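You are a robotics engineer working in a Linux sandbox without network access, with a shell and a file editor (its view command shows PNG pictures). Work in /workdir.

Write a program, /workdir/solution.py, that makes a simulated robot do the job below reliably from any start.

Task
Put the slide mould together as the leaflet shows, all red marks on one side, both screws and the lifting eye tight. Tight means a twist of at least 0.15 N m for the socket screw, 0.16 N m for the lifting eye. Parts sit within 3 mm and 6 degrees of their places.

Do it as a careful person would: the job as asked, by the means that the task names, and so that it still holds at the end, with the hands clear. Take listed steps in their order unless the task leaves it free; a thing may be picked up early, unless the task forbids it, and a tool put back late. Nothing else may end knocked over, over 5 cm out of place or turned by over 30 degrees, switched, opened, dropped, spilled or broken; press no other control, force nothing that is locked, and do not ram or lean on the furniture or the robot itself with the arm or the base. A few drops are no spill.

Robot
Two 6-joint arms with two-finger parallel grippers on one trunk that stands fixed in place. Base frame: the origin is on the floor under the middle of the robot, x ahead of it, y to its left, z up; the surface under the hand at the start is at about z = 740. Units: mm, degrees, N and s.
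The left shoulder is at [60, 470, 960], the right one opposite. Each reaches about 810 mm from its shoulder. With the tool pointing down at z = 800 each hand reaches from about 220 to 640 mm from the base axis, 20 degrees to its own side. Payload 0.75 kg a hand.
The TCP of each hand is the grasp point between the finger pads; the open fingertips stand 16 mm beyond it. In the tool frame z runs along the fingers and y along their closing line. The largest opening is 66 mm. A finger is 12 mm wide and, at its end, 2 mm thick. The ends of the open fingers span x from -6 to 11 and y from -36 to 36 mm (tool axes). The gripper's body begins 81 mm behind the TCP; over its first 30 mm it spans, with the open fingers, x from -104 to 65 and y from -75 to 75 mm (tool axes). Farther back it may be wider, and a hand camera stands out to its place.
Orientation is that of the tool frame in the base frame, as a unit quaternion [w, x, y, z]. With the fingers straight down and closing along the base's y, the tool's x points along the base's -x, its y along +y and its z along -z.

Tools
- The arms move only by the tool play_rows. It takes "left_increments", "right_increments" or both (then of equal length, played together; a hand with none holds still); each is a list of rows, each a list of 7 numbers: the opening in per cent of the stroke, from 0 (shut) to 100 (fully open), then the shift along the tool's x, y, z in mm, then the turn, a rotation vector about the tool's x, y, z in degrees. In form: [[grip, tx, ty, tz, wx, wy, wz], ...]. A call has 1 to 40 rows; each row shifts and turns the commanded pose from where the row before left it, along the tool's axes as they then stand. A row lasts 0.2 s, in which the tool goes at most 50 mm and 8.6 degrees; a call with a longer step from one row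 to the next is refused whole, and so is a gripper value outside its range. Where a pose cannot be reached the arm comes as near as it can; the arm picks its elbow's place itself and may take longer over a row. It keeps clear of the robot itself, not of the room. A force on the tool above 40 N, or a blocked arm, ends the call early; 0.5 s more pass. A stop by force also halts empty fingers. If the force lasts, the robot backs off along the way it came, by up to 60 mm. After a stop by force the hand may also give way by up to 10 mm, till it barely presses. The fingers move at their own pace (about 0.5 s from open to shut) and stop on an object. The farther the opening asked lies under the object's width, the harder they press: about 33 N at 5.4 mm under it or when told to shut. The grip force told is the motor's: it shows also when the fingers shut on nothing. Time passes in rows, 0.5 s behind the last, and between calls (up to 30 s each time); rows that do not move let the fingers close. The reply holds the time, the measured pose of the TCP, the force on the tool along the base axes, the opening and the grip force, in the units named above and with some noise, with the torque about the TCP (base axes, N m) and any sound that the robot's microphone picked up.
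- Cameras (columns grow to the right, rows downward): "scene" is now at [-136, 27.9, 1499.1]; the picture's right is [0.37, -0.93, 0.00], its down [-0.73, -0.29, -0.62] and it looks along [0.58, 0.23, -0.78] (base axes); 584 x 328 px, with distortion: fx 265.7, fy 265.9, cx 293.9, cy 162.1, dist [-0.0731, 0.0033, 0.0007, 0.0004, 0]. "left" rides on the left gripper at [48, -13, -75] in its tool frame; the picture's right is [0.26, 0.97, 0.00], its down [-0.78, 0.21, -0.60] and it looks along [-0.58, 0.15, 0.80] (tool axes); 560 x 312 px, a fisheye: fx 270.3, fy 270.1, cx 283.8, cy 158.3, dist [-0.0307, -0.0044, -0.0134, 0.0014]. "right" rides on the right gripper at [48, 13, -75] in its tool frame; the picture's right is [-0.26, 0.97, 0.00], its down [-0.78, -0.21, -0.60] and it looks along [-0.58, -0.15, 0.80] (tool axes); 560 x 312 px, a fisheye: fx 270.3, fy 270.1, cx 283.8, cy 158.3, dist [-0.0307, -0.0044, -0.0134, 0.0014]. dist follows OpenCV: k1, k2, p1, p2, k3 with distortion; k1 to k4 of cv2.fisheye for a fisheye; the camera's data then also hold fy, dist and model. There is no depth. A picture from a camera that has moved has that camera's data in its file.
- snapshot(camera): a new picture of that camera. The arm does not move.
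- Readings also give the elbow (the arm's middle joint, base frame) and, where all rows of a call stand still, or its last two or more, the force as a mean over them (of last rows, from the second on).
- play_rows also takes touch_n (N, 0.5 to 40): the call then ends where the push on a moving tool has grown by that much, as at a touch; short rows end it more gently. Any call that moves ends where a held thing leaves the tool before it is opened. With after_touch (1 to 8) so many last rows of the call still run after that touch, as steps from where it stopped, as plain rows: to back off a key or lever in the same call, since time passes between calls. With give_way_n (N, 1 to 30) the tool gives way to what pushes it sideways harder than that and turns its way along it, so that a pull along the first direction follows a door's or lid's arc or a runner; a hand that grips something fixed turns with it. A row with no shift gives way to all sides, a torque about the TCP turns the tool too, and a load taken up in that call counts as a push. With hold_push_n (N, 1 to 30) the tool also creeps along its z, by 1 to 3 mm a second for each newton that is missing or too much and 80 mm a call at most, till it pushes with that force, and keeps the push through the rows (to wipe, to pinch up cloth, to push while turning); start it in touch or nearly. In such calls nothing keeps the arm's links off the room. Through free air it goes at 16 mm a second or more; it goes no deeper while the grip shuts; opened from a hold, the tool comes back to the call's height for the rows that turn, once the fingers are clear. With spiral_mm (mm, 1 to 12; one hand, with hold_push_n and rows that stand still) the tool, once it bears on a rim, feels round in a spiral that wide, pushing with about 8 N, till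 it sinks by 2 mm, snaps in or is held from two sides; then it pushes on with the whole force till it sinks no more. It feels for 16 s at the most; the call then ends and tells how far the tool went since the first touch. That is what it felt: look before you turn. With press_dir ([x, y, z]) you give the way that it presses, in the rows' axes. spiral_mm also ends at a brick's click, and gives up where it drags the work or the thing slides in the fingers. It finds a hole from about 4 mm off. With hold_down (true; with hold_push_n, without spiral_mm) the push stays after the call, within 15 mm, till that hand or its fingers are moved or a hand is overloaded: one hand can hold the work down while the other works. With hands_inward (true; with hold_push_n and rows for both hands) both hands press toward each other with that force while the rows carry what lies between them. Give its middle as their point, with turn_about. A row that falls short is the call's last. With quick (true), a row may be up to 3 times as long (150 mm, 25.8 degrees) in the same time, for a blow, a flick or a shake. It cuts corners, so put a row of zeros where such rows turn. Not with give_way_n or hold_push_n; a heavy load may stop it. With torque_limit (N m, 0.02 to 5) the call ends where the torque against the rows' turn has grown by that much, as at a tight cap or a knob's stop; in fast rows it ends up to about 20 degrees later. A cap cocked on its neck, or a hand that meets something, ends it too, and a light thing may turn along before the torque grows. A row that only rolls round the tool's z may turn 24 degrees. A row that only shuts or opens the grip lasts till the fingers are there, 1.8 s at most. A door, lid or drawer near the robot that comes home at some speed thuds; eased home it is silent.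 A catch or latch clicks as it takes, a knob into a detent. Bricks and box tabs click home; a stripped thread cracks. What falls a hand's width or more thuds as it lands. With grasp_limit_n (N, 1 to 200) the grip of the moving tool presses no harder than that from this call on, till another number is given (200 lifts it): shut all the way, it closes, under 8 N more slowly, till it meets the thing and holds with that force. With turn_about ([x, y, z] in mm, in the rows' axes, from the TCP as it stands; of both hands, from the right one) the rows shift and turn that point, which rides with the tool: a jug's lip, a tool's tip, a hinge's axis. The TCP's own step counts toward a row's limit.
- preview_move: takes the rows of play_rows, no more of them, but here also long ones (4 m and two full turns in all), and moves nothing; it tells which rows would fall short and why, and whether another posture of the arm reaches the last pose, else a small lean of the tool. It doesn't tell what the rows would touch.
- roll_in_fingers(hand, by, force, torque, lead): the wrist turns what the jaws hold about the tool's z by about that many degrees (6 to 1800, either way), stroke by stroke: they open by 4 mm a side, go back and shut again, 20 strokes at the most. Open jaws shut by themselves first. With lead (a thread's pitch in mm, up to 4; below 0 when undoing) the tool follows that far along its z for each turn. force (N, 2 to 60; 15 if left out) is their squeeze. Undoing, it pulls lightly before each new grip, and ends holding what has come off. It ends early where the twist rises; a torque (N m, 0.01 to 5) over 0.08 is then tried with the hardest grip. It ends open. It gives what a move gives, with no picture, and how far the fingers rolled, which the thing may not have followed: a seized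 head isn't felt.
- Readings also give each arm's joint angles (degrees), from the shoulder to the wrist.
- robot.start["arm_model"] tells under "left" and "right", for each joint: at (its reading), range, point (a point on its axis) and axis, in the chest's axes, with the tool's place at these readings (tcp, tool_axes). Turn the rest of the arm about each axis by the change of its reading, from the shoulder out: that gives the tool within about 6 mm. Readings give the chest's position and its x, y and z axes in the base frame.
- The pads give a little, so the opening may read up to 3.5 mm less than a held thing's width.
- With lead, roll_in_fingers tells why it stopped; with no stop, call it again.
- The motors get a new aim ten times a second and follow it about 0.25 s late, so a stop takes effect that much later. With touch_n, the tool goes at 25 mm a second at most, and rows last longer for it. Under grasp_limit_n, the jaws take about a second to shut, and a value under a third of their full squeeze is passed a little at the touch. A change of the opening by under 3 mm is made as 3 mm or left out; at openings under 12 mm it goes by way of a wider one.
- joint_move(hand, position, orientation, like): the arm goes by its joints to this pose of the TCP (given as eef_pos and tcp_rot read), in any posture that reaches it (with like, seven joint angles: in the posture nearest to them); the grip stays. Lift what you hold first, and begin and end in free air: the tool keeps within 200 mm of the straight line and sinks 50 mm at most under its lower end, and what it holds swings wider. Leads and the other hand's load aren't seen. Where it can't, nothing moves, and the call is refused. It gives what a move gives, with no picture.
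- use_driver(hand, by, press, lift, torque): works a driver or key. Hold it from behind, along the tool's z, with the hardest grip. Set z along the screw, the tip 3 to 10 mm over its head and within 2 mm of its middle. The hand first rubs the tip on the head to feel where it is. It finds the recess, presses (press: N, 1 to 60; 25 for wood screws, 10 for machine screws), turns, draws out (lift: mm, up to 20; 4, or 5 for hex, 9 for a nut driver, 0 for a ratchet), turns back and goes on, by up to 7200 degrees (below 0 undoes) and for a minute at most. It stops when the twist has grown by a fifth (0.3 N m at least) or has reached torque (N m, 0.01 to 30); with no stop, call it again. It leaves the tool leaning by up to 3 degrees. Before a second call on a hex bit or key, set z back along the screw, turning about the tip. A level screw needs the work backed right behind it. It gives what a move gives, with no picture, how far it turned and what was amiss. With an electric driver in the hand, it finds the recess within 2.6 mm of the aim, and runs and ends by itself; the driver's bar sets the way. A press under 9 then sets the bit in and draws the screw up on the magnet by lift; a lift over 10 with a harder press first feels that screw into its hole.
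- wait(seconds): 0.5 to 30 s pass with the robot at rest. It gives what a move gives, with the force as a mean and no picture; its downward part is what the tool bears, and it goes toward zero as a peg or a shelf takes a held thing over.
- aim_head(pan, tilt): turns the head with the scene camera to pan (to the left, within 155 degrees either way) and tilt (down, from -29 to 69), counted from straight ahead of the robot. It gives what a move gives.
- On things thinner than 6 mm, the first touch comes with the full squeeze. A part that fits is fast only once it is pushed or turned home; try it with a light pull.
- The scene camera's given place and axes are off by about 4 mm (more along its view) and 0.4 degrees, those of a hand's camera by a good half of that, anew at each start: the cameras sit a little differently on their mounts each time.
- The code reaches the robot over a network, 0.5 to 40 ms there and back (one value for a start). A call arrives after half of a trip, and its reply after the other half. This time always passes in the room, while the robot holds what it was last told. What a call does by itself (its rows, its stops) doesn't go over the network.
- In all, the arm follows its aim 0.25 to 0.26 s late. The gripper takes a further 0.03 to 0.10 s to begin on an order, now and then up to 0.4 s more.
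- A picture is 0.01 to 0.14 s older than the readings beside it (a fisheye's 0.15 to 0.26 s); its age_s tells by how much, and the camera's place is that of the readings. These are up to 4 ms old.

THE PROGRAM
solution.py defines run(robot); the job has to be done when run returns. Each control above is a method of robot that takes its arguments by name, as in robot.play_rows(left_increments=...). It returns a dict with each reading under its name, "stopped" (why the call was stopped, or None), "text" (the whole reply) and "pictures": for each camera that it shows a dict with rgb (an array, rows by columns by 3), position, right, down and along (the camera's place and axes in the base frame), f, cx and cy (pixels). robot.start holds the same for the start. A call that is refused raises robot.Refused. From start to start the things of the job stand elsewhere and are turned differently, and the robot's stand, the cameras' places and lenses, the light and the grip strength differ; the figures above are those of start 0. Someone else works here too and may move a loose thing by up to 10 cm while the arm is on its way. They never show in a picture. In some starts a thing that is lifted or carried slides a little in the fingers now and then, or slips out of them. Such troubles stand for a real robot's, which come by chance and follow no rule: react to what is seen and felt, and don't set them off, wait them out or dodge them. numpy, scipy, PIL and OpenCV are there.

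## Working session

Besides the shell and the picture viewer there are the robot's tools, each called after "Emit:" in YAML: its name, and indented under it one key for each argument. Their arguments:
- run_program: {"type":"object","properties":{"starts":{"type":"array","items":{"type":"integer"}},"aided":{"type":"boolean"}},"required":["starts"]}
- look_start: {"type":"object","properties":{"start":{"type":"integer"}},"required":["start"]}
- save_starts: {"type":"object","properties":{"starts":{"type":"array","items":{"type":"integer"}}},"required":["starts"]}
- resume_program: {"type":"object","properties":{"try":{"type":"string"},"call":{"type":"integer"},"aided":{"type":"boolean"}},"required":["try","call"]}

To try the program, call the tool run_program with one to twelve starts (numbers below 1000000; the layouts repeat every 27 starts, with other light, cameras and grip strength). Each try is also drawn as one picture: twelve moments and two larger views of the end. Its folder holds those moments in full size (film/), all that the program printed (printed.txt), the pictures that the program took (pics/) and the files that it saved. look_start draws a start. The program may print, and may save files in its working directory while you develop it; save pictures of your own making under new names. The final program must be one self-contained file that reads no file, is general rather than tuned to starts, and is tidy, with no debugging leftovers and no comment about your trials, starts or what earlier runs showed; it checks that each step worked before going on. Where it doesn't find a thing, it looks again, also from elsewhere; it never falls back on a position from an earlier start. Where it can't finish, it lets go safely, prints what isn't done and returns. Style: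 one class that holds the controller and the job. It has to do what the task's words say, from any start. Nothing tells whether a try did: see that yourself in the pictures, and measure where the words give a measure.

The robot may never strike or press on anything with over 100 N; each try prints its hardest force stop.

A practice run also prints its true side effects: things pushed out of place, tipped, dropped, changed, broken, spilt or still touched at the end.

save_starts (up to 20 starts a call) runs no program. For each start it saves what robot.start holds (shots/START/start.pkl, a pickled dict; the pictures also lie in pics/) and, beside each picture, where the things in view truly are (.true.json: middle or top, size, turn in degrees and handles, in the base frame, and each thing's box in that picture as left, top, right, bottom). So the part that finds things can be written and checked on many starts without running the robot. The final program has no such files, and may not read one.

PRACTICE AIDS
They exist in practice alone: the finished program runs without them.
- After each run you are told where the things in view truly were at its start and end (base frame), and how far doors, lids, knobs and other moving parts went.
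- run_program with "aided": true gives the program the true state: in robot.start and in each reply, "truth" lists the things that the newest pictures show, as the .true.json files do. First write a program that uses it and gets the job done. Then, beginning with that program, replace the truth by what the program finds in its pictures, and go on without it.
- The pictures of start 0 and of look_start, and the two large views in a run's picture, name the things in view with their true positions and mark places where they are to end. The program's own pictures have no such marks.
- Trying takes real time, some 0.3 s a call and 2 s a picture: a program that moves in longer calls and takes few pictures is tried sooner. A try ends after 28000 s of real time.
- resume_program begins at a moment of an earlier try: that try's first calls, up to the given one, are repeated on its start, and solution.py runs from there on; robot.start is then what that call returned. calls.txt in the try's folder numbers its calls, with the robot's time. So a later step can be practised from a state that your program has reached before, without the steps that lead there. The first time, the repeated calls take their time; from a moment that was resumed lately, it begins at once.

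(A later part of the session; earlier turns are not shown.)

```bash
cd /workdir && head -c 29000 src/f_job.py
```

```text
# ---------------------------------------------------------------- the job

TABLE_AREA = (170, 760, -440, 660)
NUDGE = 125.0
TRIES = 14
OUT_OF_REACH = 'out of reach'
PITCH = 1.25
TWIST = 0.24
SLIPS = ([(0, 0, 0, 0, 4), (0, 0, 0, 0, 9), (7, 0, 0, 0, 6), (-7, 0, 0, 0, 6), (0, 0, 0, -5, 4), (0, 0, 0, 5, 4),
          (0, 5, 0, 0, 6), (0, -5, 0, 0, 6), (0, 0, 0, -10, 4), (0, 0, 0, 11, 4), (0, 0, 7, 0, 5), (0, 0, -7, 0, 5)]
         + [(pitch, 0, 0, 0, 6) for pitch in (15, -15, 26, -26)])
WASHER_SLIPS = [(0, 0, aside, 0, 2) for aside in (0, 2.5, -2.5, 5, -5, 7.5, -7.5)]
RUB = [(-2, -1.5), (-5, -3), (-5, -1), (-5, 1), (-5, 3), (-2, 3), (2, 3), (5, 3), (5, 1), (5, -1), (5, -3), (2, -1.5), (0, 0)]
SURVEY = {'left': [('base', 0, 0), ('base', 0, -70), ('base', 0, 70), ('top plate', 0, 0), ('cavity plate', -15, 0),
                   ('top plate', 15, 60)],
          'right': [('rack', 0, 0), ('rack', 0, 70), ('rack', -15, -70), ('core', -10, 0), ('base', 20, 0),
                    ('base', 20, 60)]}


def new_thing(name, on=None, place=None):
    """It stands at place on another thing, or on the table; pose is None while it is held or lost.

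    A lost part was last at the point last, and may have dropped into one of its homes."""
    return Record(name=name, kind=KINDS[name], shape=SHAPES[name], pose=None, on=on, place=place, seat=None, last=None,
                  homes=[], tried=[], turned=0.0, stuck=False, done=False)


def square(point, half):
    return point[0] - half, point[0] + half, point[1] - half, point[1] + half


def coloured(view, kind, pose):
    """Tells whether a picture lacks grey where a yellow or red part would be."""
    grey = sample(view, view.colours['grey'], carry(pose, kind.marks[0][0][2])[None]).mean()
    return kind.colour not in ('yellow', 'red') or grey < 0.6


def middle_of(thing, pose=None):
    return carry(thing.pose if pose is None else pose, thing.kind.middle)


class MouldJob:
    """Works the robot's arms and cameras, and puts the slide mould together with them."""

    def __init__(self, robot):
        self.robot, self.now = robot, robot.start
        self.arms = [new_arm('left', 1), new_arm('right', -1)]
        self.things = [new_thing(name) for name in ('base', 'top plate', 'cavity plate', 'core', 'rack', 'insert', 'bush', 'eye')]
        self.base, self.rack = self.thing('base'), self.thing('rack')
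        self.things += [new_thing(name, self.rack, frame(place)) for name, place in RACKED]
        self.wall = np.zeros((len(MAP_X), len(MAP_Y)))
        self.offside = self.clutter = self.wall > 0
        self.scene, self.calibrated = None, False

    # ------------------------------------------------------------ readings and moves

    def call(self, tool, **options):
        reply = getattr(self.robot, tool)(**options)
        if 'time_s' in reply:
            self.now = reply
        self.record(tool, options, reply)  #D
        return reply

    def reading(self, arm, name):
        return self.now[f'{arm.name}_{name}']

    def told_pose(self, arm):
        return pose_of(self.reading(arm, 'eef_pos'), self.reading(arm, 'tcp_rot'))

    def joints(self, arm):
        """The joint angles as read; the tool's pose tells them more finely than their own readings."""
        joints, spare = solve(arm.told, self.told_pose(arm))
        return joints if spare > 0.5 else np.delete(self.reading(arm, 'joint angles'), 2)

    def tool(self, arm):
        """Where the tool truly is."""
        return pose_at(arm, self.joints(arm) + arm.zeros)

    def sync(self, arm):
        """Sets the command, which is no longer known after a stop, to a pose at which the arm stays where it is."""
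        joints = self.joints(arm)
        aim = joints - (lag_terms(arm, joints, np.zeros(6)) * arm.lag).sum(1)
        pose = pose_at(arm.told, aim)
        try:
            self.call('joint_move', hand=arm.name, position=pose[:3, 3].tolist(), like=np.insert(aim, 2, 0).tolist(),
                      orientation=np.roll(Rotation.from_matrix(pose[:3, :3]).as_quat(), 1).tolist())
        except self.robot.Refused:
            self.log('  sync refused')  #D
            aim = joints
        arm.aim = aim

    def play(self, arm, aims=(), still=0, **options):
        """Takes the command through joint angles, then holds it for some rows. Gives why it was stopped, or None."""
        if arm.aim is None:
            self.sync(arm)
        steps = []
        poses = [pose_at(arm.told, joints) for joints in [arm.aim, *aims]]
        for start, end in zip(poses, poses[1:]):
            step = step_between(start, end)
            count = int(max(np.linalg.norm(step[:3]) / 48, np.linalg.norm(step[3:]) / 8.4)) + 1
            stages = [between(start, end, index / count) for index in range(count + 1)]
            steps += [step_between(a, b).tolist() for a, b in zip(stages, stages[1:])]
        rows = [[100 * arm.opening / STROKE, *step] for step in steps + [[0] * 6] * still]
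        for first in range(0, len(rows), 40):
            reply = self.call('play_rows', **{f'{arm.name}_increments': rows[first:first + 40]}, **options)
            stop = reply['stopped'] or (OUT_OF_REACH if OUT_OF_REACH in reply['text'] else None)
            if stop or 'spiral_mm' in options:
                for other in self.arms:
                    other.aim = None
                self.sync(arm)
                if arm.part and 'left the tool' in str(stop):
                    self.miss(arm)
                return stop
        arm.aim = [arm.aim, *aims][-1]
        return None

    def glide(self, arm, path, free=True, **options):
        """Takes the arm through true joint angles, ahead of its lag. In free air it learns that lag, and must get there."""
        if arm.aim is None:
            self.sync(arm)
        here, goal = self.joints(arm), pose_at(arm, path[-1])
        if arm.load and arm.load.mass > 0.5:
            path = spare_shoulder(arm, here + arm.zeros, path)
        lag, run, aims = here - arm.aim, np.zeros(6), []
        for joints in path - arm.zeros:
            change = joints - here
            run = np.where(change * run >= 0, run + change, change)
            expected = (lag_terms(arm, joints, np.sign(change)) * arm.lag).sum(1)
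            lag = lag + (expected - lag) * (1 - np.exp(-np.abs(change) / 0.2))
            aims.append(joints - lag)
            here = joints
        arm.parked = False
        stop = self.play(arm, aims, **options)
        self.note_lag(arm, here, run, free and not stop)  #D
        if free and stop and (stop != OUT_OF_REACH or np.linalg.norm((self.tool(arm) - goal)[:3, 3]) > 12):
            raise RuntimeError(f'the {arm.name} arm did not get there: {stop}')
        if free and not stop:
            learn_lag(arm, here, run, self.joints(arm) - arm.aim)
        return stop

    def line(self, arm, pose, step=15, **options):
        return self.glide(arm, joint_path(arm, straight(arm, self.tool(arm), pose, step)), **options)

    def rise(self, arm, height):
        """Goes straight up, slowly at first."""
        start = self.tool(arm)
        self.line(arm, raised(start, 10), 4, free=False)
        self.line(arm, raised(start, height), 8)

    def travel(self, arm, pose):
        """Takes the tool to a pose, over all that stands in its way, with the other arm parked."""
        for other in self.arms:
            if other is not arm:
                self.park(other)
        self.glide(arm, way_to(arm, self.room(), self.tool(arm), pose))

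    def park(self, arm):
        if not arm.parked:
            self.glide(arm, way_to(arm, self.room(), self.tool(arm), arm.park))
            arm.parked = True

    def grip(self, arm, opening):
        """Moves the fingers, and gives the opening that they come to."""
        arm.opening = opening
        for _ in range(3):
            if not self.play(arm, still=3):
                break
        return self.reading(arm, 'opening')

    def seek(self, arm, force):
        """Feels for a hole in a spiral, pressing straight down."""
        down = -self.told_pose(arm)[2, :3]
        self.play(arm, still=10, hold_push_n=force, spiral_mm=4, press_dir=down.tolist())

    # ------------------------------------------------------------ what stands where

    def thing(self, name):
        return next(thing for thing in self.things if thing.name == name)

    def riders(self, thing):
        return [other for other in self.things if other.on is thing]

    def standing(self, but=None):
        """The things whose places are known, leaving out one and what it carries."""
        return [thing for thing in self.things
                if thing.pose is not None and (but is None or (thing is not but and thing.on is not but))]

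    def room(self, but=None):
        return new_room(self.standing(but), self.wall, self.clutter)

    def settle(self, thing, pose):
        """Notes where a thing is, and with it all that it carries. None: its place isn't known."""
        if pose is not None and thing.kind.large and thing.on is None:
            pose = flat(*pose[:2, 3], TABLE, yaw_of(pose))
        thing.pose = pose
        for rider in self.riders(thing):
            rider.pose = None if pose is None else pose @ rider.place

    def lodge(self, part, home):
        """Notes that a part stands at a place on another thing."""
        part.on, part.place, part.seat = home.on, home.place, home.seat
        self.settle(part, home.on.pose @ home.place)

    def uproot(self, thing):
        """Notes that a thing is no longer where it was."""
        thing.last = thing.pose[:3, 3]
        thing.homes = [Record(on=thing.on, place=thing.place, seat=thing.seat)] if thing.on else []
        thing.on = thing.seat = None
        self.settle(thing, None)

    def miss(self, arm):
        """Notes that the held part has gone."""
        part, arm.part, arm.load = arm.part, None, None
        part.last = carry(self.tool(arm), arm.hold[:3, 3])
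        raise RuntimeError(f'the {part.name} slipped out of the fingers')

    # ------------------------------------------------------------ looking

    def look(self, arm):
        """A picture from a hand's camera. The first ones tell, by the fingers, how the camera is mounted."""
        self.call('wait', seconds=0.5)
        view = new_view(self.call('snapshot', camera=arm.name)['pictures'][arm.name])
        arm.opening_read = self.reading(arm, 'opening')
        if len(arm.mounts) < 6 and not arm.part:
            told = view.pose = inverse(self.told_pose(arm)) @ view.pose
            fingers = new_body(finger_shape(arm.opening_read), np.eye(4))
            found = fit(view, [fingers], told, (2, 2, 3.5, 0.25, 0.25, 0.25), 6)
            arm.mounts.append((found.score, step_between(found.pose, told)))
            best = max(score for score, _ in arm.mounts)
            arm.mount = moved(told, np.median([step for score, step in arm.mounts if score > best - 0.08], 0))
            self.log('mount', arm.name, found.score, arm.mounts[-1][1])  #D
        arm.view = view
        self.note_view(arm, view)  #D
        return aimed(arm, self.tool(arm), arm.opening_read)

    def look_at(self, arms, tools_of, bodies):
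        """Looks at some bodies from the first safe pose, among those offered for each arm, that shows them well."""
        room, offers = self.room(), []
        for arm in arms:
            points = bulk(arm)
            for rank, tool in enumerate(tools_of(arm)):
                tool = within_reach(arm, tool)
                cost = posture_costs(arm, tool)
                if np.isfinite(cost) and clearance(arm, room, tool[None], points)[0] > (8 if self.calibrated else 40):
                    view = aimed(arm, tool, max(arm.opening, arm.opening_read if arm.part else 0))
                    others = self.near(bodies[0].pose[:3, 3]) + [body for body in bodies if not hasattr(body, 'kind')]
                    shown = sum(len(visible(view, body, others)) for body in bodies)
                    offers.append((shown, rank + 0.3 * cost + arm.parked, arm, tool))
        if not offers:
            raise RuntimeError('there is no place from which to look')
        most = max(offer[0] for offer in offers)
        _, _, arm, tool = min((offer for offer in offers if offer[0] >= 0.7 * most), key=lambda offer: offer[1])
        self.travel(arm, tool)
        return self.look(arm)

    def look_over(self, arms, body, point, distance, rolls=(0, 80, -80)):
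        """Looks at a body from well above it."""
        return self.look_at(arms, lambda arm: viewpoints(arm, point, distance, (0, -20, 20, 40, 55), rolls), [body])

    def near(self, point, but=None):
        return [thing for thing in self.standing(but)
                if np.linalg.norm(thing.pose[:2, 3] - point[:2]) < (300 if thing.kind.large else 150)]

    def measure(self, view, thing, pose, doubt, spread=None):
        """Fits a thing, with all that it carries, to a picture, starting from a pose."""
        kind = thing.kind
        if spread is None and not kind.large:
            spread = (5, 5, 0, 0, 0, 0 if kind.round and abs(pose[2, 2]) > 0.9 else 10)
        elif spread is None and not view.fisheye:
            spread = (5, 5, 0 if self.calibrated else 5, 0, 0, 4)
        elif spread is None:
            spread = (5, 5, 1.5, 0.3, 0.3, 3) if self.calibrated else (12, 12, 12, 4, 4, 4)
        tinted = thing.name == 'eye' and pose[2, 2] < 0.7
        bodies = [new_body(SHAPES['grey of the eye'] if tinted else kind.shape, pose)]
        bodies += [new_body(rider.shape, pose @ rider.place) for rider in self.riders(thing)]
        origin = frame(middle_of(thing, pose))
        found = fit(view, bodies, origin, spread, doubt, self.near(origin[:3, 3], thing), tinted)
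        found.pose = found.pose @ inverse(origin) @ pose
        return found

    def marks(self, thing, rest):
        """The colours by which a thing shows: on the rack, those of its parts; on the base, those of its highest plate."""
        riders = self.riders(thing)
        plates = [rider for rider in riders if rider.name.endswith('plate')]
        if plates:
            plate = max(plates, key=lambda rider: rider.place[2, 3])
            return [(colour, weight, points if colour == 'any' else carry(plate.place, points))
                    for colour, weight, points in plate.kind.marks[0]]
        marks = list(thing.kind.marks[rest])
        for rider in riders if thing is self.rack else []:
            for colour, weight, points in rider.kind.marks[0]:
                points = carry(rider.place, points)
                share = {'pin': 0.05, 'washer': 0.1, 'screw': 0.2}.get(rider.name, 0.25)
                marks.append((colour, weight * share, points[points[:, 2] > 22][:10]))
        return [mark for mark in marks if len(mark[2])]

    def grounds(self, thing, area):
        """The level places within an area on which a thing may lie: the table and, for a small part, the large things."""
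        grounds = [Record(on=None, floor=TABLE, area=area, others=self.standing(thing),
                          allowed=lambda places: thing.kind.large | ~self.offside[cells_of(places)])]
        large = [other for other in self.standing(thing) if other.kind.deck and not thing.kind.large]
        tops = heights_of(large, self.wall)
        for other in large:
            floor, points = other.pose[2, 3] + other.kind.deck, carry(other.pose, other.kind.points)
            low, high = np.maximum(points.min(0)[:2], area[::2]), np.minimum(points.max(0)[:2], area[1::2])
            if (low < high).all():
                others = [body for body in self.standing(thing)
                          if body is not other and carry(body.pose, body.kind.crown)[2] > floor + 1]
                grounds.append(Record(on=other.on or other, floor=floor, area=(low[0], high[0], low[1], high[1]), others=others,
                                      allowed=lambda places: np.abs(tops[cells_of(places)] - places[..., 2]) < 1))
        return grounds

    def guesses(self, view, thing, area, count=3):
        """Where, within an area, a picture may show a thing; the likeliest first."""
        kind, found = thing.kind, []
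        for index, rest in enumerate(kind.rests):
            long = np.ptp(carry(rest, kind.points)[:, :2], axis=0).max() > 50
            turns = [0] if kind.round and abs(rest[2, 2]) > 0.9 else range(0, 360, 5 if long else 15)
            pitch = 3 if kind.large else 1.25 if view.fisheye else 2
            spots = [(*place, ground.on) for ground in self.grounds(thing, area) for place in spot(
                view, self.marks(thing, index), ground.area, turns, pitch, ground.others, count, ground.allowed, ground.floor)]
            for colour, pose, on in sorted(spots, key=lambda place: -place[0])[:count]:
                found.append(self.measure(view, thing, pose @ rest, 2.5 * pitch))
                found[-1].colour, found[-1].on = colour, on
        found.sort(key=lambda guess: -guess.score - guess.colour)
        self.note_guesses(view, thing, found)  #D
        return found

    def adopt(self, thing, guess):
        """Notes that a thing lies where a guess has it."""
        thing.on, thing.place = guess.on, guess.on and inverse(guess.on.pose) @ guess.pose
        self.settle(thing, guess.pose)

    def track(self, view, thing, widely=True):
        """Tells whether a picture shows a thing at its known place or, widely, as far off as someone may have moved it."""
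        found = self.measure(view, thing, thing.pose, 5)
        found.on = None
        self.note_fit('track', view, thing, found)  #D
        if found.score < thing.kind.sure + 0.15 and widely:
            for guess in self.guesses(view, thing, square(thing.pose[:3, 3], NUDGE)):
                likely = not thing.kind.large or angle_between(guess.pose[:3, 0], thing.pose[:3, 0]) < 60
                if likely and guess.score > found.score + 0.05 and guess.colour > thing.kind.plain / 2:
                    found = guess
        if found.score > thing.kind.sure:
            self.adopt(thing, found)
        return found.score > thing.kind.sure

    def keep_up_with(self, view, arm, thing):
        """Tracks a thing in a close picture, and else in one from farther off. Tells whether the close one did."""
        if self.track(view, thing):
            return True
        if not self.track(self.look_over([arm], thing, middle_of(thing), 300), thing):
            self.uproot(thing)
            raise RuntimeError(f'the {thing.name} is not where it was')
        return False

    def sight(self, view, part):
        """Tells whether a picture shows a part on the thing that carries it, and notes just where."""
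        found = self.measure(view, part, part.pose, 3, (2, 2, 0, 0, 0, 0 if part.kind.round else 6))
        self.note_fit('sight', view, part, found)  #D
        if found.score > 0.35:
            part.pose, part.place = found.pose, inverse(part.on.pose) @ found.pose
        return found.score > 0.35

    def inspect(self, part, felt=False):
        """Looks how a part lies at its noted place on the base or the rack; tells whether it is there.

        A washer may not show on the bright plate. felt says that it was between the fingers till they opened there."""
        kind, carrier, seat = part.kind, part.on, part.seat
        nominal = seat.place @ flat(0, 0, 0, yaw_of(part.place) * seat.spins) if seat else part.place
        spread = (0.7, 0.7, 4, 0, 0, 0) if kind.round else (2, 2, 4, 2, 2, 2) if kind.large else (0.7, 0.7, 4, 1, 1, 15)
        starts = [frame(height * Z) for height in (np.arange(-seat.thread, seat.entry + 5, 4.5) if seat else [0, 4])]
        starts += [frame((4 * way, 0, 3.3), turn(-2.2 * way * Y)) for way in (-1, 1) if kind.large]
        point = carry(part.pose, kind.crown)

        def offers(arm, again):
            tool = self.tool(arm)
            close = [moved(tool, (*back, 0, 0, 0)) for back in ((0, 0, 0), (0, 0, -30), (40, 0, -40), (90, 0, -60))]
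            far = viewpoints(arm, point, 240 if kind.large else 180, (0, -20, 20, 40), (80, -80) if again else (0, 80, -80))
            return far if again or np.linalg.norm(tool[:3, 3] - point) > 130 else close + far

        for again in (False, True):
            view = self.look_at(self.arms, lambda arm: offers(arm, again), [part])
            part.on = None
            under = self.measure(view, carrier, carrier.pose, 3)
            part.on = carrier
            self.note_fit('under', view, carrier, under)  #D
            pose = (under.pose if under.score > 0.45 else carrier.pose) @ nominal
            if seat and part.name == 'washer':
                over, hidden = washer_over(view, pose)
                fits = [self.measure(view, part, over, 0.8, (0.3, 0.3, 0, 0, 0, 0))]
                felt = felt or hidden > 0.25
                self.log('  washer', step_between(pose, over)[:2], hidden)  #D
            else:
                fits = [self.measure(view, part, pose @ start, 2.5, spread) for start in starts]
            found = max(fits, key=lambda found: found.score - 0.003 * abs((found.pose - pose @ inverse(nominal) @ part.place)[2, 3]))
            self.note_fit('seated', view, part, found)  #D
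            self.log('  lies', step_between(pose, found.pose), coloured(view, kind, found.pose))  #D
            if felt or found.score > kind.sure - 0.05 and coloured(view, kind, found.pose) and (found.pose - pose)[2, 3] > -9:
                part.place = nominal @ inverse(pose) @ found.pose
                self.settle(carrier, pose @ inverse(nominal))
                return True
        return False

    def weigh_up(self, view, arm):
        """Tells whether a picture shows how the part lies in the fingers: as gripped, unless it has clearly slid since."""
        part, pivot = arm.part, frame(arm.grasp.middle)
        bare = Record(**{**vars(view), 'pose': arm.mount, 'screens': view.screens[:1]})
        best = None
        for pitch, roll, aside, up, doubt in WASHER_SLIPS if part.name == 'washer' else SLIPS:
            start = pivot @ frame(axes=turn((roll, pitch, 0))) @ inverse(pivot) @ arm.gripped @ frame((aside, 0, up))
            origin = start if part.name == 'washer' else pivot
            found = fit(bare, [new_body(part.shape, start)], origin, part.kind.slack, doubt)
            against_gravity = up > 0 and not arm.bumped
            if best is None or found.score > best.score + 0.04 + 0.06 * (part.name == 'eye') + 0.08 * against_gravity:
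                best = Record(score=found.score, pose=found.pose @ inverse(origin) @ start, seen=found.seen, slid=bool(best))
            if best.score > (0.88 if part.name == 'washer' else 0.7):
                break
        self.note_hold(bare, arm, best)  #D
        seen = best.score > (0.62 if part.name == 'washer' else part.kind.sure) and sum(best.seen) >= 8
        if seen:
            arm.hold = best.pose
            if best.slid or part.kind.large:
                arm.gripped = best.pose
        view.screens[1:] = [new_body(part.shape, inverse(arm.mount) @ arm.hold)]
        return seen

    # ------------------------------------------------------------ getting to know the place

    def survey(self):
        """Finds the large things, and what else is in the way, in a picture from the head."""
        for arm in self.arms:
            self.park(arm)
        view = self.scene = new_view(self.call('snapshot', camera='scene')['pictures']['scene'])
        large = [thing for thing in self.things[:5] if thing.on is None]
        if self.calibrated:
            steady = [body for thing in large if thing.pose is not None for body in [thing] + self.riders(thing)]
            found = fit(view, steady, view.pose, (6, 6, 8, 0.5, 0.5, 0.5), 12)
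            view.pose = view.pose @ inverse(found.pose) @ view.pose
            self.log('scene camera', found.scores)  #D
        for thing in large:
            if thing.pose is not None and self.measure(view, thing, thing.pose, 3).score > 0.55:
                continue
            best = self.guesses(view, thing, TABLE_AREA)[0]
            if best.score > 0.45:
                self.settle(thing, best.pose)
        self.chart()

    def chart(self):
        """Notes what the head's last picture shows besides the table and the known things."""
        self.offside, self.clutter = table_map(self.scene, self.standing())
        self.wall = back_wall(self.offside)

    def first_sight(self, view, thing):
        """Finds a large thing in a picture from a hand whose place is as yet some degrees and centimetres off."""
        best = None
        for _, pose in spot(view, self.marks(thing, 0), square(thing.pose[:3, 3], 45),
                            yaw_of(thing.pose) + np.arange(-9, 10, 3), 3, [], 2):
            ray = view.pose[:3, 3] - pose[:3, 3]
            for height in (0, -14, 14):
                found = self.measure(view, thing, shifted(pose, ray / ray[2] * height), 10)
                again = self.measure(view, thing, found.pose, 10) if found.score < 0.75 else found
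                best = max([found, again] + [best] * bool(best), key=lambda guess: guess.score)
                if best.score > 0.75:
                    return best
        return best

    def calibrate_arms(self):
        """Looks at the large things from several sides with each hand, to learn where the arms truly point."""
        sightings = []
        for arm in self.arms:
            self.look(arm)
            own = []
            for name, tilt, roll in SURVEY[arm.name] + [(name, tilt - 10, roll + 35) for name, tilt, roll in SURVEY[arm.name]]:
                thing = self.thing(name)
                if thing.pose is None or len(own) == 6:
                    continue
                tilts = tilt + np.array([0, 10, -10, 20, -20, 30, 40])
                try:
                    view = self.look_at([arm], lambda arm: viewpoints(arm, thing.pose[:3, 3], 260, tilts, [roll], 885), [thing])
                except RuntimeError:
                    continue
                found = self.first_sight(view, thing)
                self.note_fit('first', view, thing, found)  #D
                if found.score > 0.62:
                    own.append(new_sighting(arm, self.joints(arm), view, thing, found))
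            if len(own) < 3:
                raise RuntimeError(f'the {arm.name} hand sees too little to find its bearings')
            sightings += own
        guesses = {thing.name: thing.pose for thing in self.standing()}
        while True:
            places, misfits = calibrate(self.arms, sightings, guesses)
            self.log('misfits', misfits)  #D
            if misfits.max() < 2.5 or len(sightings) <= 8:
                break
            sightings.pop(misfits.argmax())
        for name, pose in places.items():
            self.settle(self.thing(name), pose)
        self.calibrated = True
        self.note_calibration()  #D

    def confirm(self, part, pose):
        """Looks closely, from two sides, at a place on the table where a part may lie; tells whether it does."""
        kind, found = part.kind, []
        for rolls in ((0, 80, -80), (-70, 70, 130, -130, 20)):
            point = middle_of(part, pose)
            try:
                view = self.look_over(self.arms, new_body(part.shape, pose), point, 250 if kind.large else 190, rolls)
            except RuntimeError:
                break
            likely = [guess for guess in self.guesses(view, part, square(point, 12 if found else 35), 4)
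                      if guess.score > kind.sure + (-0.08 if found else 0.03) and guess.colour > kind.plain]
            if not likely or found and np.linalg.norm(middle_of(part, likely[0].pose) - point) > 5:
                return False
            found.append(likely[0])
            pose = likely[0].pose
        if found:
            self.adopt(part, max(found, key=lambda guess: guess.score))
        return bool(found)

    def locate(self, part, thorough=True):
        """Finds a part on the table: where it last was, from the head, and else by going over it with the hands."""
        tried = []

        def follow(view, area, most):
            for guess in self.guesses(view, part, area, 10):
                point = middle_of(part, guess.pose)
                near = min(np.linalg.norm((point - arm.root[:3, 3])[:2]) for arm in self.arms) < 770
                fresh = all(np.linalg.norm(point - other) > 25 for other in tried)
                if most and near and fresh and guess.score + guess.colour > 0.55 and guess.colour > part.kind.plain / 2:
                    tried.append(point)
                    most -= 1
                    if self.confirm(part, guess.pose):
                        return True
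            return False

        def search(point, distance):
            try:
                view = self.look_over(self.arms, new_body(SHAPES['insert'], frame(point)), point, distance)
            except RuntimeError:
                return False
            return follow(view, square(po
```

```bash
cd /workdir && tail -c +28800 src/f_job.py
```

```text
      view = self.look_over(self.arms, new_body(SHAPES['insert'], frame(point)), point, distance)
            except RuntimeError:
                return False
            return follow(view, square(point, distance / 2), 2)

        if part.last is not None and search(np.r_[part.last[:2], TABLE], 300):
            return
        if not follow(self.scene, TABLE_AREA, 5) and thorough and not any(search(point, 340) for point in SWEEP):
            raise RuntimeError(f'the {part.name} is nowhere to be seen')

    def find(self, thing):
        """Finds a lost thing: in a place into which it may have dropped, or else on the table."""
        for home in sorted(thing.homes, key=lambda home: np.linalg.norm(carry(home.on.pose, home.place[:3, 3]) - thing.last)):
            if np.linalg.norm((carry(home.on.pose, home.place[:3, 3]) - thing.last)[:2]) < 120:
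                self.lodge(thing, home)
                if self.inspect(thing):
                    return
                thing.on = thing.seat = thing.pose = None
        self.survey()
        if thing.pose is None:
            self.locate(thing)
            self.chart()

    # ------------------------------------------------------------ taking and putting

    def plan(self, part, seat):
        """The next hop of a part on its way to its seat."""
        kind, room = part.kind, self.room(part)
        goal = self.base.pose @ seat.place
        stations = [new_station(spins_of(part.pose) if kind.round else [part.pose], part.seat)]
        stations += stations_for(kind, part.pose, self.arms, room)
        if part.name == 'eye':
            stations += [new_station([pose], EYE_STAND) for pose in spins_of(self.base.pose @ EYE_STAND.place)]
        stations.append(new_station(spins_of(goal) if seat.spins else [goal], seat))
        routes = best_routes(kind, self.arms, room, stations)
        if not routes:
            raise RuntimeError(f'there is no way to take the {part.name} to its place')
        route = min(routes, key=lambda route: route.cost + 12 * part.tried.count((route.arm.name, route.number)))
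        self.note_route(part, route)  #D
        return route

    def come_down(self, arm, part, grasp, tool):
        """Lowers the open fingers round a part, and does it again if they come to rest too far off."""
        for _ in range(3):
            self.line(arm, raised(tool, -3.5 if grasp.floor == 0 else 0), 6, free=grasp.floor != 0)
            error = tool[:3, :3].T @ (self.tool(arm) - tool)[:3, 3]
            height = (self.tool(arm) - tool)[2, 3]
            self.log('  at grasp', error, height)  #D
            if abs(error[0]) < 2.5 and (-1.8 < height < 2.2 or part.kind.large or grasp.floor == 0 and height < 1):
                break
            self.line(arm, raised(tool, 14), 5)
        else:
            self.line(arm, tool, 5, free=False)
        if (self.tool(arm) - tool)[2, 3] > 3.5:
            raise RuntimeError(f'the fingers did not get down to the {part.name}')
        if grasp.floor == 0:
            self.sync(arm)

    def take(self, part, route):
        """Picks a part up. Gives False if it has been moved, so that the plan no longer holds."""
        arm, grasp = route.arm, route.grasp
        spin, planned = inverse(part.pose) @ route.start, route.start @ grasp.pose
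        top = carry(route.start, part.kind.points)[:, 2].max()
        clear = max(25, top - carry(planned, TIPS)[:, 2].min() + 9)
        arm.opening = grasp.opening
        backs = [(90, 0, -95), (60, 0, -130), (0, 0, -100)] if part.kind.large else [(0, 0, -HOVER), (30, 0, -HOVER - 20)]
        offers = [moved(planned, (*back, 0, 0, 0)) for back in backs] + [raised(planned, HOVER + 25), raised(planned, 150)]
        offers += viewpoints(arm, middle_of(part), 220 if part.kind.large else 150, (0, 20, -20, 40), (0, 80, -80))
        part.tried.append((arm.name, route.number))
        before, view = part.pose, self.look_at([arm], lambda arm: offers, [part])
        close = self.keep_up_with(view, arm, part.on or part)
        if part.on and not (close and self.sight(view, part)) and not self.inspect(part):
            self.uproot(part)
            raise RuntimeError(f'the {part.name} is not where it was')
        if part.kind.round and abs(before[2, 2]) > 0.9:
            spin = frame(axes=part.pose[:3, :3].T @ route.start[:3, :3])
        tool = part.pose @ spin @ grasp.pose
        if np.linalg.norm(tool[:3, 3] - planned[:3, 3]) > 12 or np.linalg.norm(step_between(planned, tool)[3:]) > 12:
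            part.tried.clear()
            return False
        if np.linalg.norm((self.tool(arm) - tool)[:2, 3]) > 12 or np.linalg.norm(step_between(self.tool(arm), tool)[3:]) > 12:
            self.travel(arm, raised(tool, max(clear, min(70, 0.8 * (self.tool(arm) - tool)[2, 3]))))
        self.line(arm, raised(tool, clear), 10)
        view = self.look(arm)
        seen = self.track(view, part.on or part, widely=False) and (not part.on or self.sight(view, part))
        if not seen and close and len(part.tried) < 2:
            return False
        self.seize(part, route, part.pose @ spin)
        part.tried.clear()
        return True

    def seize(self, part, route, pose):
        """Shuts the fingers on the part under them, lifts it, and sees how it hangs."""
        arm, grasp = route.arm, route.grasp
        self.come_down(arm, part, grasp, pose @ grasp.pose)
        width = self.grip(arm, 0)
        self.log('  shut', width, 'of', grasp.width)  #D
        if not (-2.5 if part.name == 'insert' else -4) < width - grasp.width < 2.5:
            self.grip(arm, grasp.opening)
            raise RuntimeError(f'the fingers did not close on the {part.name} as they should')
        offset = carry(inverse(self.tool(arm)) @ pose @ grasp.pose, grasp.middle) - grasp.middle
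        arm.hold = arm.gripped = frame(offset * (1, 0, 1)) @ inverse(grasp.held)
        arm.part, arm.route, arm.grasp, arm.bumped = part, route, grasp, False
        height, on_table = lift_from(part.seat), part.on is None
        self.uproot(part)
        part.stuck, part.turned = False, 0.0
        arm.load = load_of(part.kind, arm.hold)
        if part.kind.mass > 0.5 and on_table:
            self.draw_in(arm)
        foot = self.tool(arm)
        self.rise(arm, height)
        self.check_grip(arm)
        if not self.weigh_up(self.look(arm), arm) and part.kind.large:
            arm.load = None
            self.line(arm, foot, 4, free=False)
            self.grip(arm, grasp.opening)
            self.miss(arm)

    def draw_in(self, arm):
        """Slides a gripped part over the table to where the shoulder can lift it."""
        tool = self.tool(arm)
        shift = best_slide(arm, self.room(), tool)
        self.log('  strain', strain(arm, tool, arm.load), 'slide', shift)  #D
        if shift.any():
            load, arm.load = arm.load, None
            try:
                self.line(arm, shifted(tool, shift), 6, free=False)
            finally:
                arm.load = load if arm.part else None
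            self.log('  slid', (self.tool(arm) - tool)[:3, 3], strain(arm, self.tool(arm), load))  #D

    def check_grip(self, arm):
        if self.reading(arm, 'opening') < 0.4 * arm.grasp.width:
            self.miss(arm)

    def let_go(self, arm, pose, seat=None):
        """Opens the fingers on a part that has come to rest at a pose, and rises clear of it."""
        part, grasp = arm.part, arm.grasp
        top = carry(pose, part.kind.points)[:, 2].max() - carry(self.tool(arm), TIPS)[:, 2].min()
        arm.part = arm.load = None
        if seat:
            self.lodge(part, Record(on=self.base, place=inverse(self.base.pose) @ pose, seat=seat))
        else:
            self.settle(part, pose)
        self.grip(arm, grasp.width + 4 if seat and seat.tight else grasp.opening)
        self.rise(arm, max(45, top + 15))

    def set_down(self, arm, pose):
        """Puts the held part on the table."""
        tool = raised(pose @ inverse(arm.hold), arm.grasp.short)
        self.travel(arm, raised(tool, 30))
        self.check_grip(arm)
        self.line(arm, raised(tool, 12), 8)
        arm.load = None
        self.line(arm, raised(tool, 0.5 if arm.grasp.short else -1.5), 4, free=False)
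        shift = (self.tool(arm) @ arm.hold - pose)[:3, 3]
        self.log('  set down', shift)  #D
        self.let_go(arm, shifted(pose, shift * (1, 1, 0)))

    def lay_down(self, arm):
        """Lowers the held part till it rests on whatever is under it, and lets go."""
        tool, arm.load = self.tool(arm), None
        height = headroom(self.room().near, tool @ arm.hold, arm.part.kind.points)
        self.line(arm, raised(tool, -height - 3), 5, free=False, touch_n=8)
        self.let_go(arm, self.tool(arm) @ arm.hold)

    def line_up(self, arm, seat, place):
        """Brings the held part just over its seat, by sight. Gives the pose that it is to come to."""
        part = arm.part
        above = raised(self.base.pose @ place @ inverse(arm.hold), seat.entry + 18)
        ahead, aside = unit(above[:3, 0] * (1, 1, 0)), unit(above[:3, 1] * (1, 1, 0))
        steps = [100 * ahead, 110 * aside, -110 * aside, 70 * ahead + 70 * aside, 70 * ahead - 70 * aside]
        offers = [shifted(above, step + 12 * Z) for step in steps]
        if not part.name.endswith('plate'):
            offers = [above, raised(above, 15), raised(above, 35), shifted(above, 40 * ahead + 30 * Z)]
        if strain(arm, above, arm.load) > LIFTABLE - 0.5:
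            lowest = max(solve(arm, raised(above, 12))[0][1], self.joints(arm)[1] + arm.zeros[1]) + 0.3
            offers = [raised(offer, height) for height in (0, 25, 50, 75) for offer in offers + [shifted(above, -110 * ahead)]]
            offers = [offer for offer in offers if solve(arm, within_reach(arm, offer))[0][1] < lowest]
        before = self.base.pose
        view = self.look_at([arm], lambda arm: offers, [self.base] + self.riders(self.base))
        self.check_grip(arm)
        self.weigh_up(view, arm)
        close = self.keep_up_with(view, arm, self.base)
        goal = self.base.pose @ place
        if not close or np.linalg.norm((self.base.pose - before)[:2, 3]) > 15:
            if not np.isfinite(grasp_costs(arm, self.room(), goal[None], arm.grasp, seat, True)[0]):
                raise RuntimeError('the base has been moved')
            self.travel(arm, raised(goal @ inverse(arm.hold), seat.entry + 30))
            self.track(self.look(arm), self.base, widely=False)
            goal = self.base.pose @ place
        if np.linalg.norm((self.tool(arm) @ arm.hold - goal)[:2, 3]) > 12:
            self.line(arm, raised(goal @ inverse(arm.hold), seat.entry + 30), 12)
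            self.line(arm, raised(goal @ inverse(arm.hold), seat.entry + 14), 8)
            self.weigh_up(self.look(arm), arm)
        return goal

    def close_in(self, arm, tool, within):
        """Comes down to a pose in free air, and again with a corrected aim till it is within so many mm sideways."""
        aim = tool
        for again in range(4):
            if again:
                self.line(arm, raised(aim, 12), 6)
            self.line(arm, aim, 4)
            error = (self.tool(arm) - tool)[:3, 3] * (1, 1, 0)
            self.log('  closing in', error)  #D
            if np.linalg.norm(error) < within:
                break
            aim = shifted(aim, -0.6 * error.clip(-4, 4))

    def lower(self, arm, seat, goal):
        """Lowers the held part into its seat, feeling for the way where it catches. Tells whether it got there."""
        tool, last = goal @ inverse(arm.hold), max(seat.short, arm.grasp.short)
        if solve(arm, tool)[1] < 1:
            raise RuntimeError(f'the {arm.part.name} cannot be put in as it now hangs')
        if not seat.entry:
            self.close_in(arm, raised(tool, last + 0.8), 0.7)
            return True
        self.close_in(arm, raised(tool, seat.entry + 3), 1.2 if seat.thread else 2.5)
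        self.log('  over seat', step_between(goal, self.tool(arm) @ arm.hold))  #D
        arm.bumped = True
        depths = [depth for depth in np.arange(seat.entry - 7, last + 2, -10)] + [last]
        for depth in depths:
            final = depth == last
            if final:
                load, arm.load = arm.load, None if not last else arm.load
            self.line(arm, raised(tool, depth - (2.5 if final and not last else 0)), 3, free=False)
            gap = (self.tool(arm) - tool)[:3, 3]
            self.log('  lowered to', depth, gap, self.reading(arm, 'ft_force'))  #D
            limit = min(depth + 3.5, seat.entry - 1.7) if final else depth + 3.5
            if final and arm.part.name == 'core':
                limit = 2.2
                if gap[2] > 1:
                    corners = [carry(goal, (x, y, -2.5)) - goal[:3, 3] for x, y in RUB]
                    self.glide(arm, joint_path(arm, [shifted(tool, corner) for corner in corners]), free=False)
            elif gap[2] > limit:
                self.seek(arm, 8)
            gap = (self.tool(arm) - tool)[:3, 3]
            self.log('  then', gap)  #D
            if gap[2] > limit or np.hypot(*gap[:2]) > 5:
                arm.load = load if final else arm.load
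                return False
            if gap[2] < last + 1:
                break
            tool = shifted(tool, gap * (1, 1, 0))
        return True

    def put_in(self, arm, seat, pose):
        """Puts the held part into a seat on the base. The eye gets its first turn there, so that it stands."""
        part, place = arm.part, inverse(self.base.pose) @ pose
        part.homes.append(Record(on=self.base, place=place, seat=seat))
        for _ in range(3):
            if seat.spins and solve(arm, self.base.pose @ place @ inverse(arm.hold))[1] < 6:
                places = spins_of(place)
                tools = self.base.pose @ places @ inverse(arm.hold)
                place = places[tool_costs(arm, self.room(), tools, arm.grasp.snug, lift_from(seat), seat.tight).argmin()]
            goal = self.line_up(arm, seat, place)
            if self.lower(arm, seat, goal):
                break
            self.rise(arm, max(15, seat.entry + 18 - (self.tool(arm) @ arm.hold - goal)[2, 3]))
        else:
            raise RuntimeError(f'the {part.name} does not go in')
        if seat.thread and part.name == 'eye':
            start = self.tool(arm)
            foot = (goal[:3, 3] + carry(start, arm.hold[:3, 3])) / 2
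            self.glide(arm, first_stroke(arm, self.room(), raised(start, -2), foot), free=False)
            part.turned = -turn_of(self.tool(arm) @ inverse(start))[2] % 360
            self.log('  first stroke', part.turned, (self.tool(arm) @ arm.hold - goal)[:3, 3])  #D
            goal = goal @ flat(0, 0, 0, -part.turned)
        self.let_go(arm, goal, seat)

    # ------------------------------------------------------------ tightening, pressing and checking

    def tighten(self, part):
        """Turns a screw or the eye, which stands in its thread, stroke by stroke till it is tight."""
        seat, room, eye = part.seat, self.room(part), part.name == 'eye'
        foot = carry(self.base.pose, seat.place[:3, 3])
        plans = [plan for plan in (strokes_at(arm, room, foot, eye) for arm in self.arms) if plan]
        if not plans:
            raise RuntimeError(f'there is no room to turn the {part.name}')
        strokes = min(plans, key=lambda plan: plan.cost)
        arm, facing_now, shift = strokes.arm, heading(part.pose[:3, 1]), np.zeros(3)
        self.log('STROKES', arm.name, strokes.cost, strokes.lean, len(strokes.poses))  #D

        def next_stroke():
            poses = [shifted(pose, shift + Z * max(0, strokes.fall - part.turned / 360 * PITCH)) for pose in strokes.poses]
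            askew = [abs((heading(pose[:3, 1]) - facing_now + 90) % 180 - 90) * eye for pose in poses[:-4]]
            return poses[next((index for index, angle in enumerate(askew) if angle < 5.5), int(np.argmin(askew))):]

        arm.opening = strokes.opening + 6
        self.travel(arm, raised(next_stroke()[0], 40))
        if not self.track(self.look(arm), self.base, widely=False):
            self.keep_up_with(self.look(arm), arm, self.base)
            raise RuntimeError('the base has been moved')
        shift = (carry(self.base.pose, seat.place[:3, 3]) - foot) * (1, 1, 0)
        self.line(arm, next_stroke()[0], 6, free=False)
        full, stops = 360 * seat.thread / PITCH, 0
        for _ in range(int(2 * full / (10 * len(strokes.poses))) + 8):
            poses = next_stroke()
            self.grip(arm, strokes.opening)
            self.glide(arm, way_back(arm, self.tool(arm), poses), free=False)
            width = self.grip(arm, 0)
            if not -4 < width - strokes.width < 3:
                raise RuntimeError(f'the fingers lost the {part.name} while turning it')
            start = self.joints(arm)
            stop = self.glide(arm, joint_path(arm, poses[1:]), free=False, torque_limit=TWIST)
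            angle = sweep_of(arm, start, self.joints(arm))
            part.turned += angle
            facing_now = heading(self.tool(arm)[:3, 1])
            self.note_stroke(arm, part, part.turned, angle, width, stop, poses)  #D
            stops = stops + 1 if stop and angle < 15 else 0
            if stops == 2:
                break
        else:
            raise RuntimeError(f'the {part.name} does not get tight')
        self.grip(arm, strokes.opening)
        self.rise(arm, 45)
        part.place = seat.place @ flat(0, 0, -seat.thread, facing_now - 90 - yaw_of(self.base.pose))
        self.settle(self.base, self.base.pose)

    def press(self, part):
        """Pushes a part down with the tips of the shut fingers. Gives how far over its seat it is felt to be then."""
        home = self.base.pose @ part.seat.place
        tools = np.array([pose @ new_grasp((0, 0, 0), 0, lean, 0, 0, depth=0).pose
                          for lean in (0, -15, 15, -30, 30) for pose in spins_of(frame(carry(home, part.kind.crown)))])
        room, offers = self.room(part), []
        for arm in self.arms:
            turns = np.array([np.linalg.norm(step_between(self.tool(arm), tool)[3:]) for tool in tools])
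            costs = tool_costs(arm, room, raised_all(tools, 2), finger_points(0), 30)
            costs += turns / 60 + 8 * (1 + tools[:, 2, 2]) + 2 * arm.parked
            offers.append((costs.min(), arm, tools[costs.argmin()]))
        cost, arm, tool = min(offers, key=lambda offer: offer[0])
        height = (part.pose - home)[2, 3]
        if np.isfinite(cost):
            arm.opening = 0
            self.travel(arm, raised(tool, max(0, height) + 25))
            self.line(arm, raised(tool, max(0, height) + 10), 5)
            self.line(arm, raised(tool, -12), 3, free=False)
            self.log('  pressed', (self.tool(arm) - tool)[:3, 3], self.reading(arm, 'ft_force'))  #D
            height = (self.tool(arm) - tool)[2, 3]
            self.line(arm, raised(tool, height + 10), 4, free=False)
            self.line(arm, raised(tool, height + 45), 10)
            arm.opening = 40
        return height

    def finish(self, part):
        """Sees to it that a part in its seat is home there and tight; else it is stuck, and has to be put in anew."""
        def height():
            if not self.inspect(part, felt=part.name == 'washer'):
                self.uproot(part)
                raise RuntimeError(f'the {part.name} is not in its place')
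            ends = part.kind.points if part.kind.large else [(0, 0, 0)]
            return (carry(part.place, ends) - carry(seat.place, ends))[:, 2].max() - 0.7 * part.kind.large

        seat, allowed = part.seat, 2.5
        gap = height()
        if part.name == 'washer':
            gap, allowed = np.linalg.norm((part.place - seat.place)[:2, 3]), 1.6
        elif seat.thread and gap < 4:
            self.tighten(part)
            gap = height() + seat.thread
            allowed = 4.5 if part.turned / 360 * PITCH > seat.thread - 1.2 else 2
        elif gap > 2 or part.name.endswith('plug'):
            gap = self.press(part)
            gap = min(gap, height())
        part.done, part.stuck = gap < allowed, gap > allowed and part.turned < 360
        if part.done:
            part.place = seat.place @ flat(0, 0, -seat.thread, yaw_of(part.place) * seat.spins)
            self.settle(self.base, self.base.pose)
        self.note_done(part, gap)  #D

    # ------------------------------------------------------------ the whole job

    def hop(self, part, seat):
        """Takes a part one hop toward its seat; once it is seen to be home there, it is done."""
        route = next((arm.route for arm in self.arms if arm.part is part), None)
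        if not route:
            for thing in [self.base] + [home.on for home in part.homes] + [part.on, part]:
                if thing and thing.pose is None:
                    self.find(thing)
            if part.seat is not seat or part.stuck:
                if part.kind.mass > 0.5:
                    self.survey()
                route = self.plan(part, seat)
                if not self.take(part, route):
                    return
        if route and route.seat:
            self.put_in(route.arm, route.seat, route.end)
        elif route:
            self.set_down(route.arm, route.end)
        if part.seat is seat:
            self.finish(part)

    def recover(self):
        """Puts down what a hand still holds, where there is room and strength for that, and lifts the hands clear."""
        for arm in self.arms:
            if arm.part:
                self.check_grip(arm)
                kind, room = arm.part.kind, self.room()
                arm.load = load_of(kind, arm.hold)
                self.rise(arm, 20)
                tool, out = self.tool(arm), distance_from(arm.root[:3, 3])
                least = out(tool[None, :3, 3])[0] - 30 if strain(arm, tool, arm.load) > LIFTABLE + 0.3 else 0
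                stations = table_stations(kind, room, kind.rests, distance_from(tool[:3, 3]))
                if carry(arm.route.start, kind.points)[:, 2].min() < TABLE + 2 and kind.large:
                    stations.append(new_station([arm.route.start], cost=4))
                offers = [(cost + station.cost, pose) for station in stations if out(station.poses[:1, :3, 3])[0] > least
                          for cost, pose in zip(grasp_costs(arm, room, station.poses, arm.grasp, None, True), station.poses)]
                cost, pose = min(offers, key=lambda offer: offer[0], default=(np.inf, None))
                if np.isfinite(cost):
                    self.set_down(arm, pose)
            elif not arm.parked:
                self.grip(arm, max(arm.opening, min(STROKE, self.reading(arm, 'opening') + 6)))
                self.rise(arm, 50)

    def assemble(self, name, seat):
        """Brings a part of that name into its seat, by as many hops and tries as it takes."""
        def remoteness(part):
            return min(np.linalg.norm((part.pose - arm.root)[:2, 3]) for arm in self.arms) if part.pose is not None else 999

        part = min((thing for thing in self.things if thing.name == name and not thing.done), key=remoteness)
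        trouble = None
        for _ in range(TRIES):
            try:
                if trouble:
                    self.recover()
                trouble = None
                self.hop(part, seat)
            except (RuntimeError, self.robot.Refused) as error:
                trouble = error
                self.log('TROUBLE', trouble)  #D
            if part.done:
                return
        raise RuntimeError(trouble or f'the {name} could not be put in its place')

    def get_ready(self):
        self.call('aim_head', pan=5, tilt=55)
        self.survey()
        self.calibrate_arms()
        self.survey()
        for name in ('insert', 'bush', 'eye'):
            self.locate(self.thing(name), thorough=False)
        self.chart()
        self.note_world()  #D

    def leave_off(self):
        """Lets go of whatever is held, and takes both hands clear."""
        for _ in range(3):
            try:
                self.recover()
                for arm in self.arms:
                    if arm.part:
                        self.lay_down(arm)
                    self.park(arm)
                return
            except (RuntimeError, self.robot.Refused) as trouble:
                print(f'While taking the hands clear: {trouble}.')

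    def run(self):
        steps = list(STEPS)
        try:
            self.get_ready()
            while steps:
                self.assemble(*steps[0])
                steps.pop(0)
            print('The mould is put together.')
        except (RuntimeError, self.robot.Refused) as trouble:
            print(f'Stopped: {trouble}. Not done: {", ".join(name for name, _ in steps)}.')
        self.leave_off()


def run(robot):
    MouldJob(robot).run()
```

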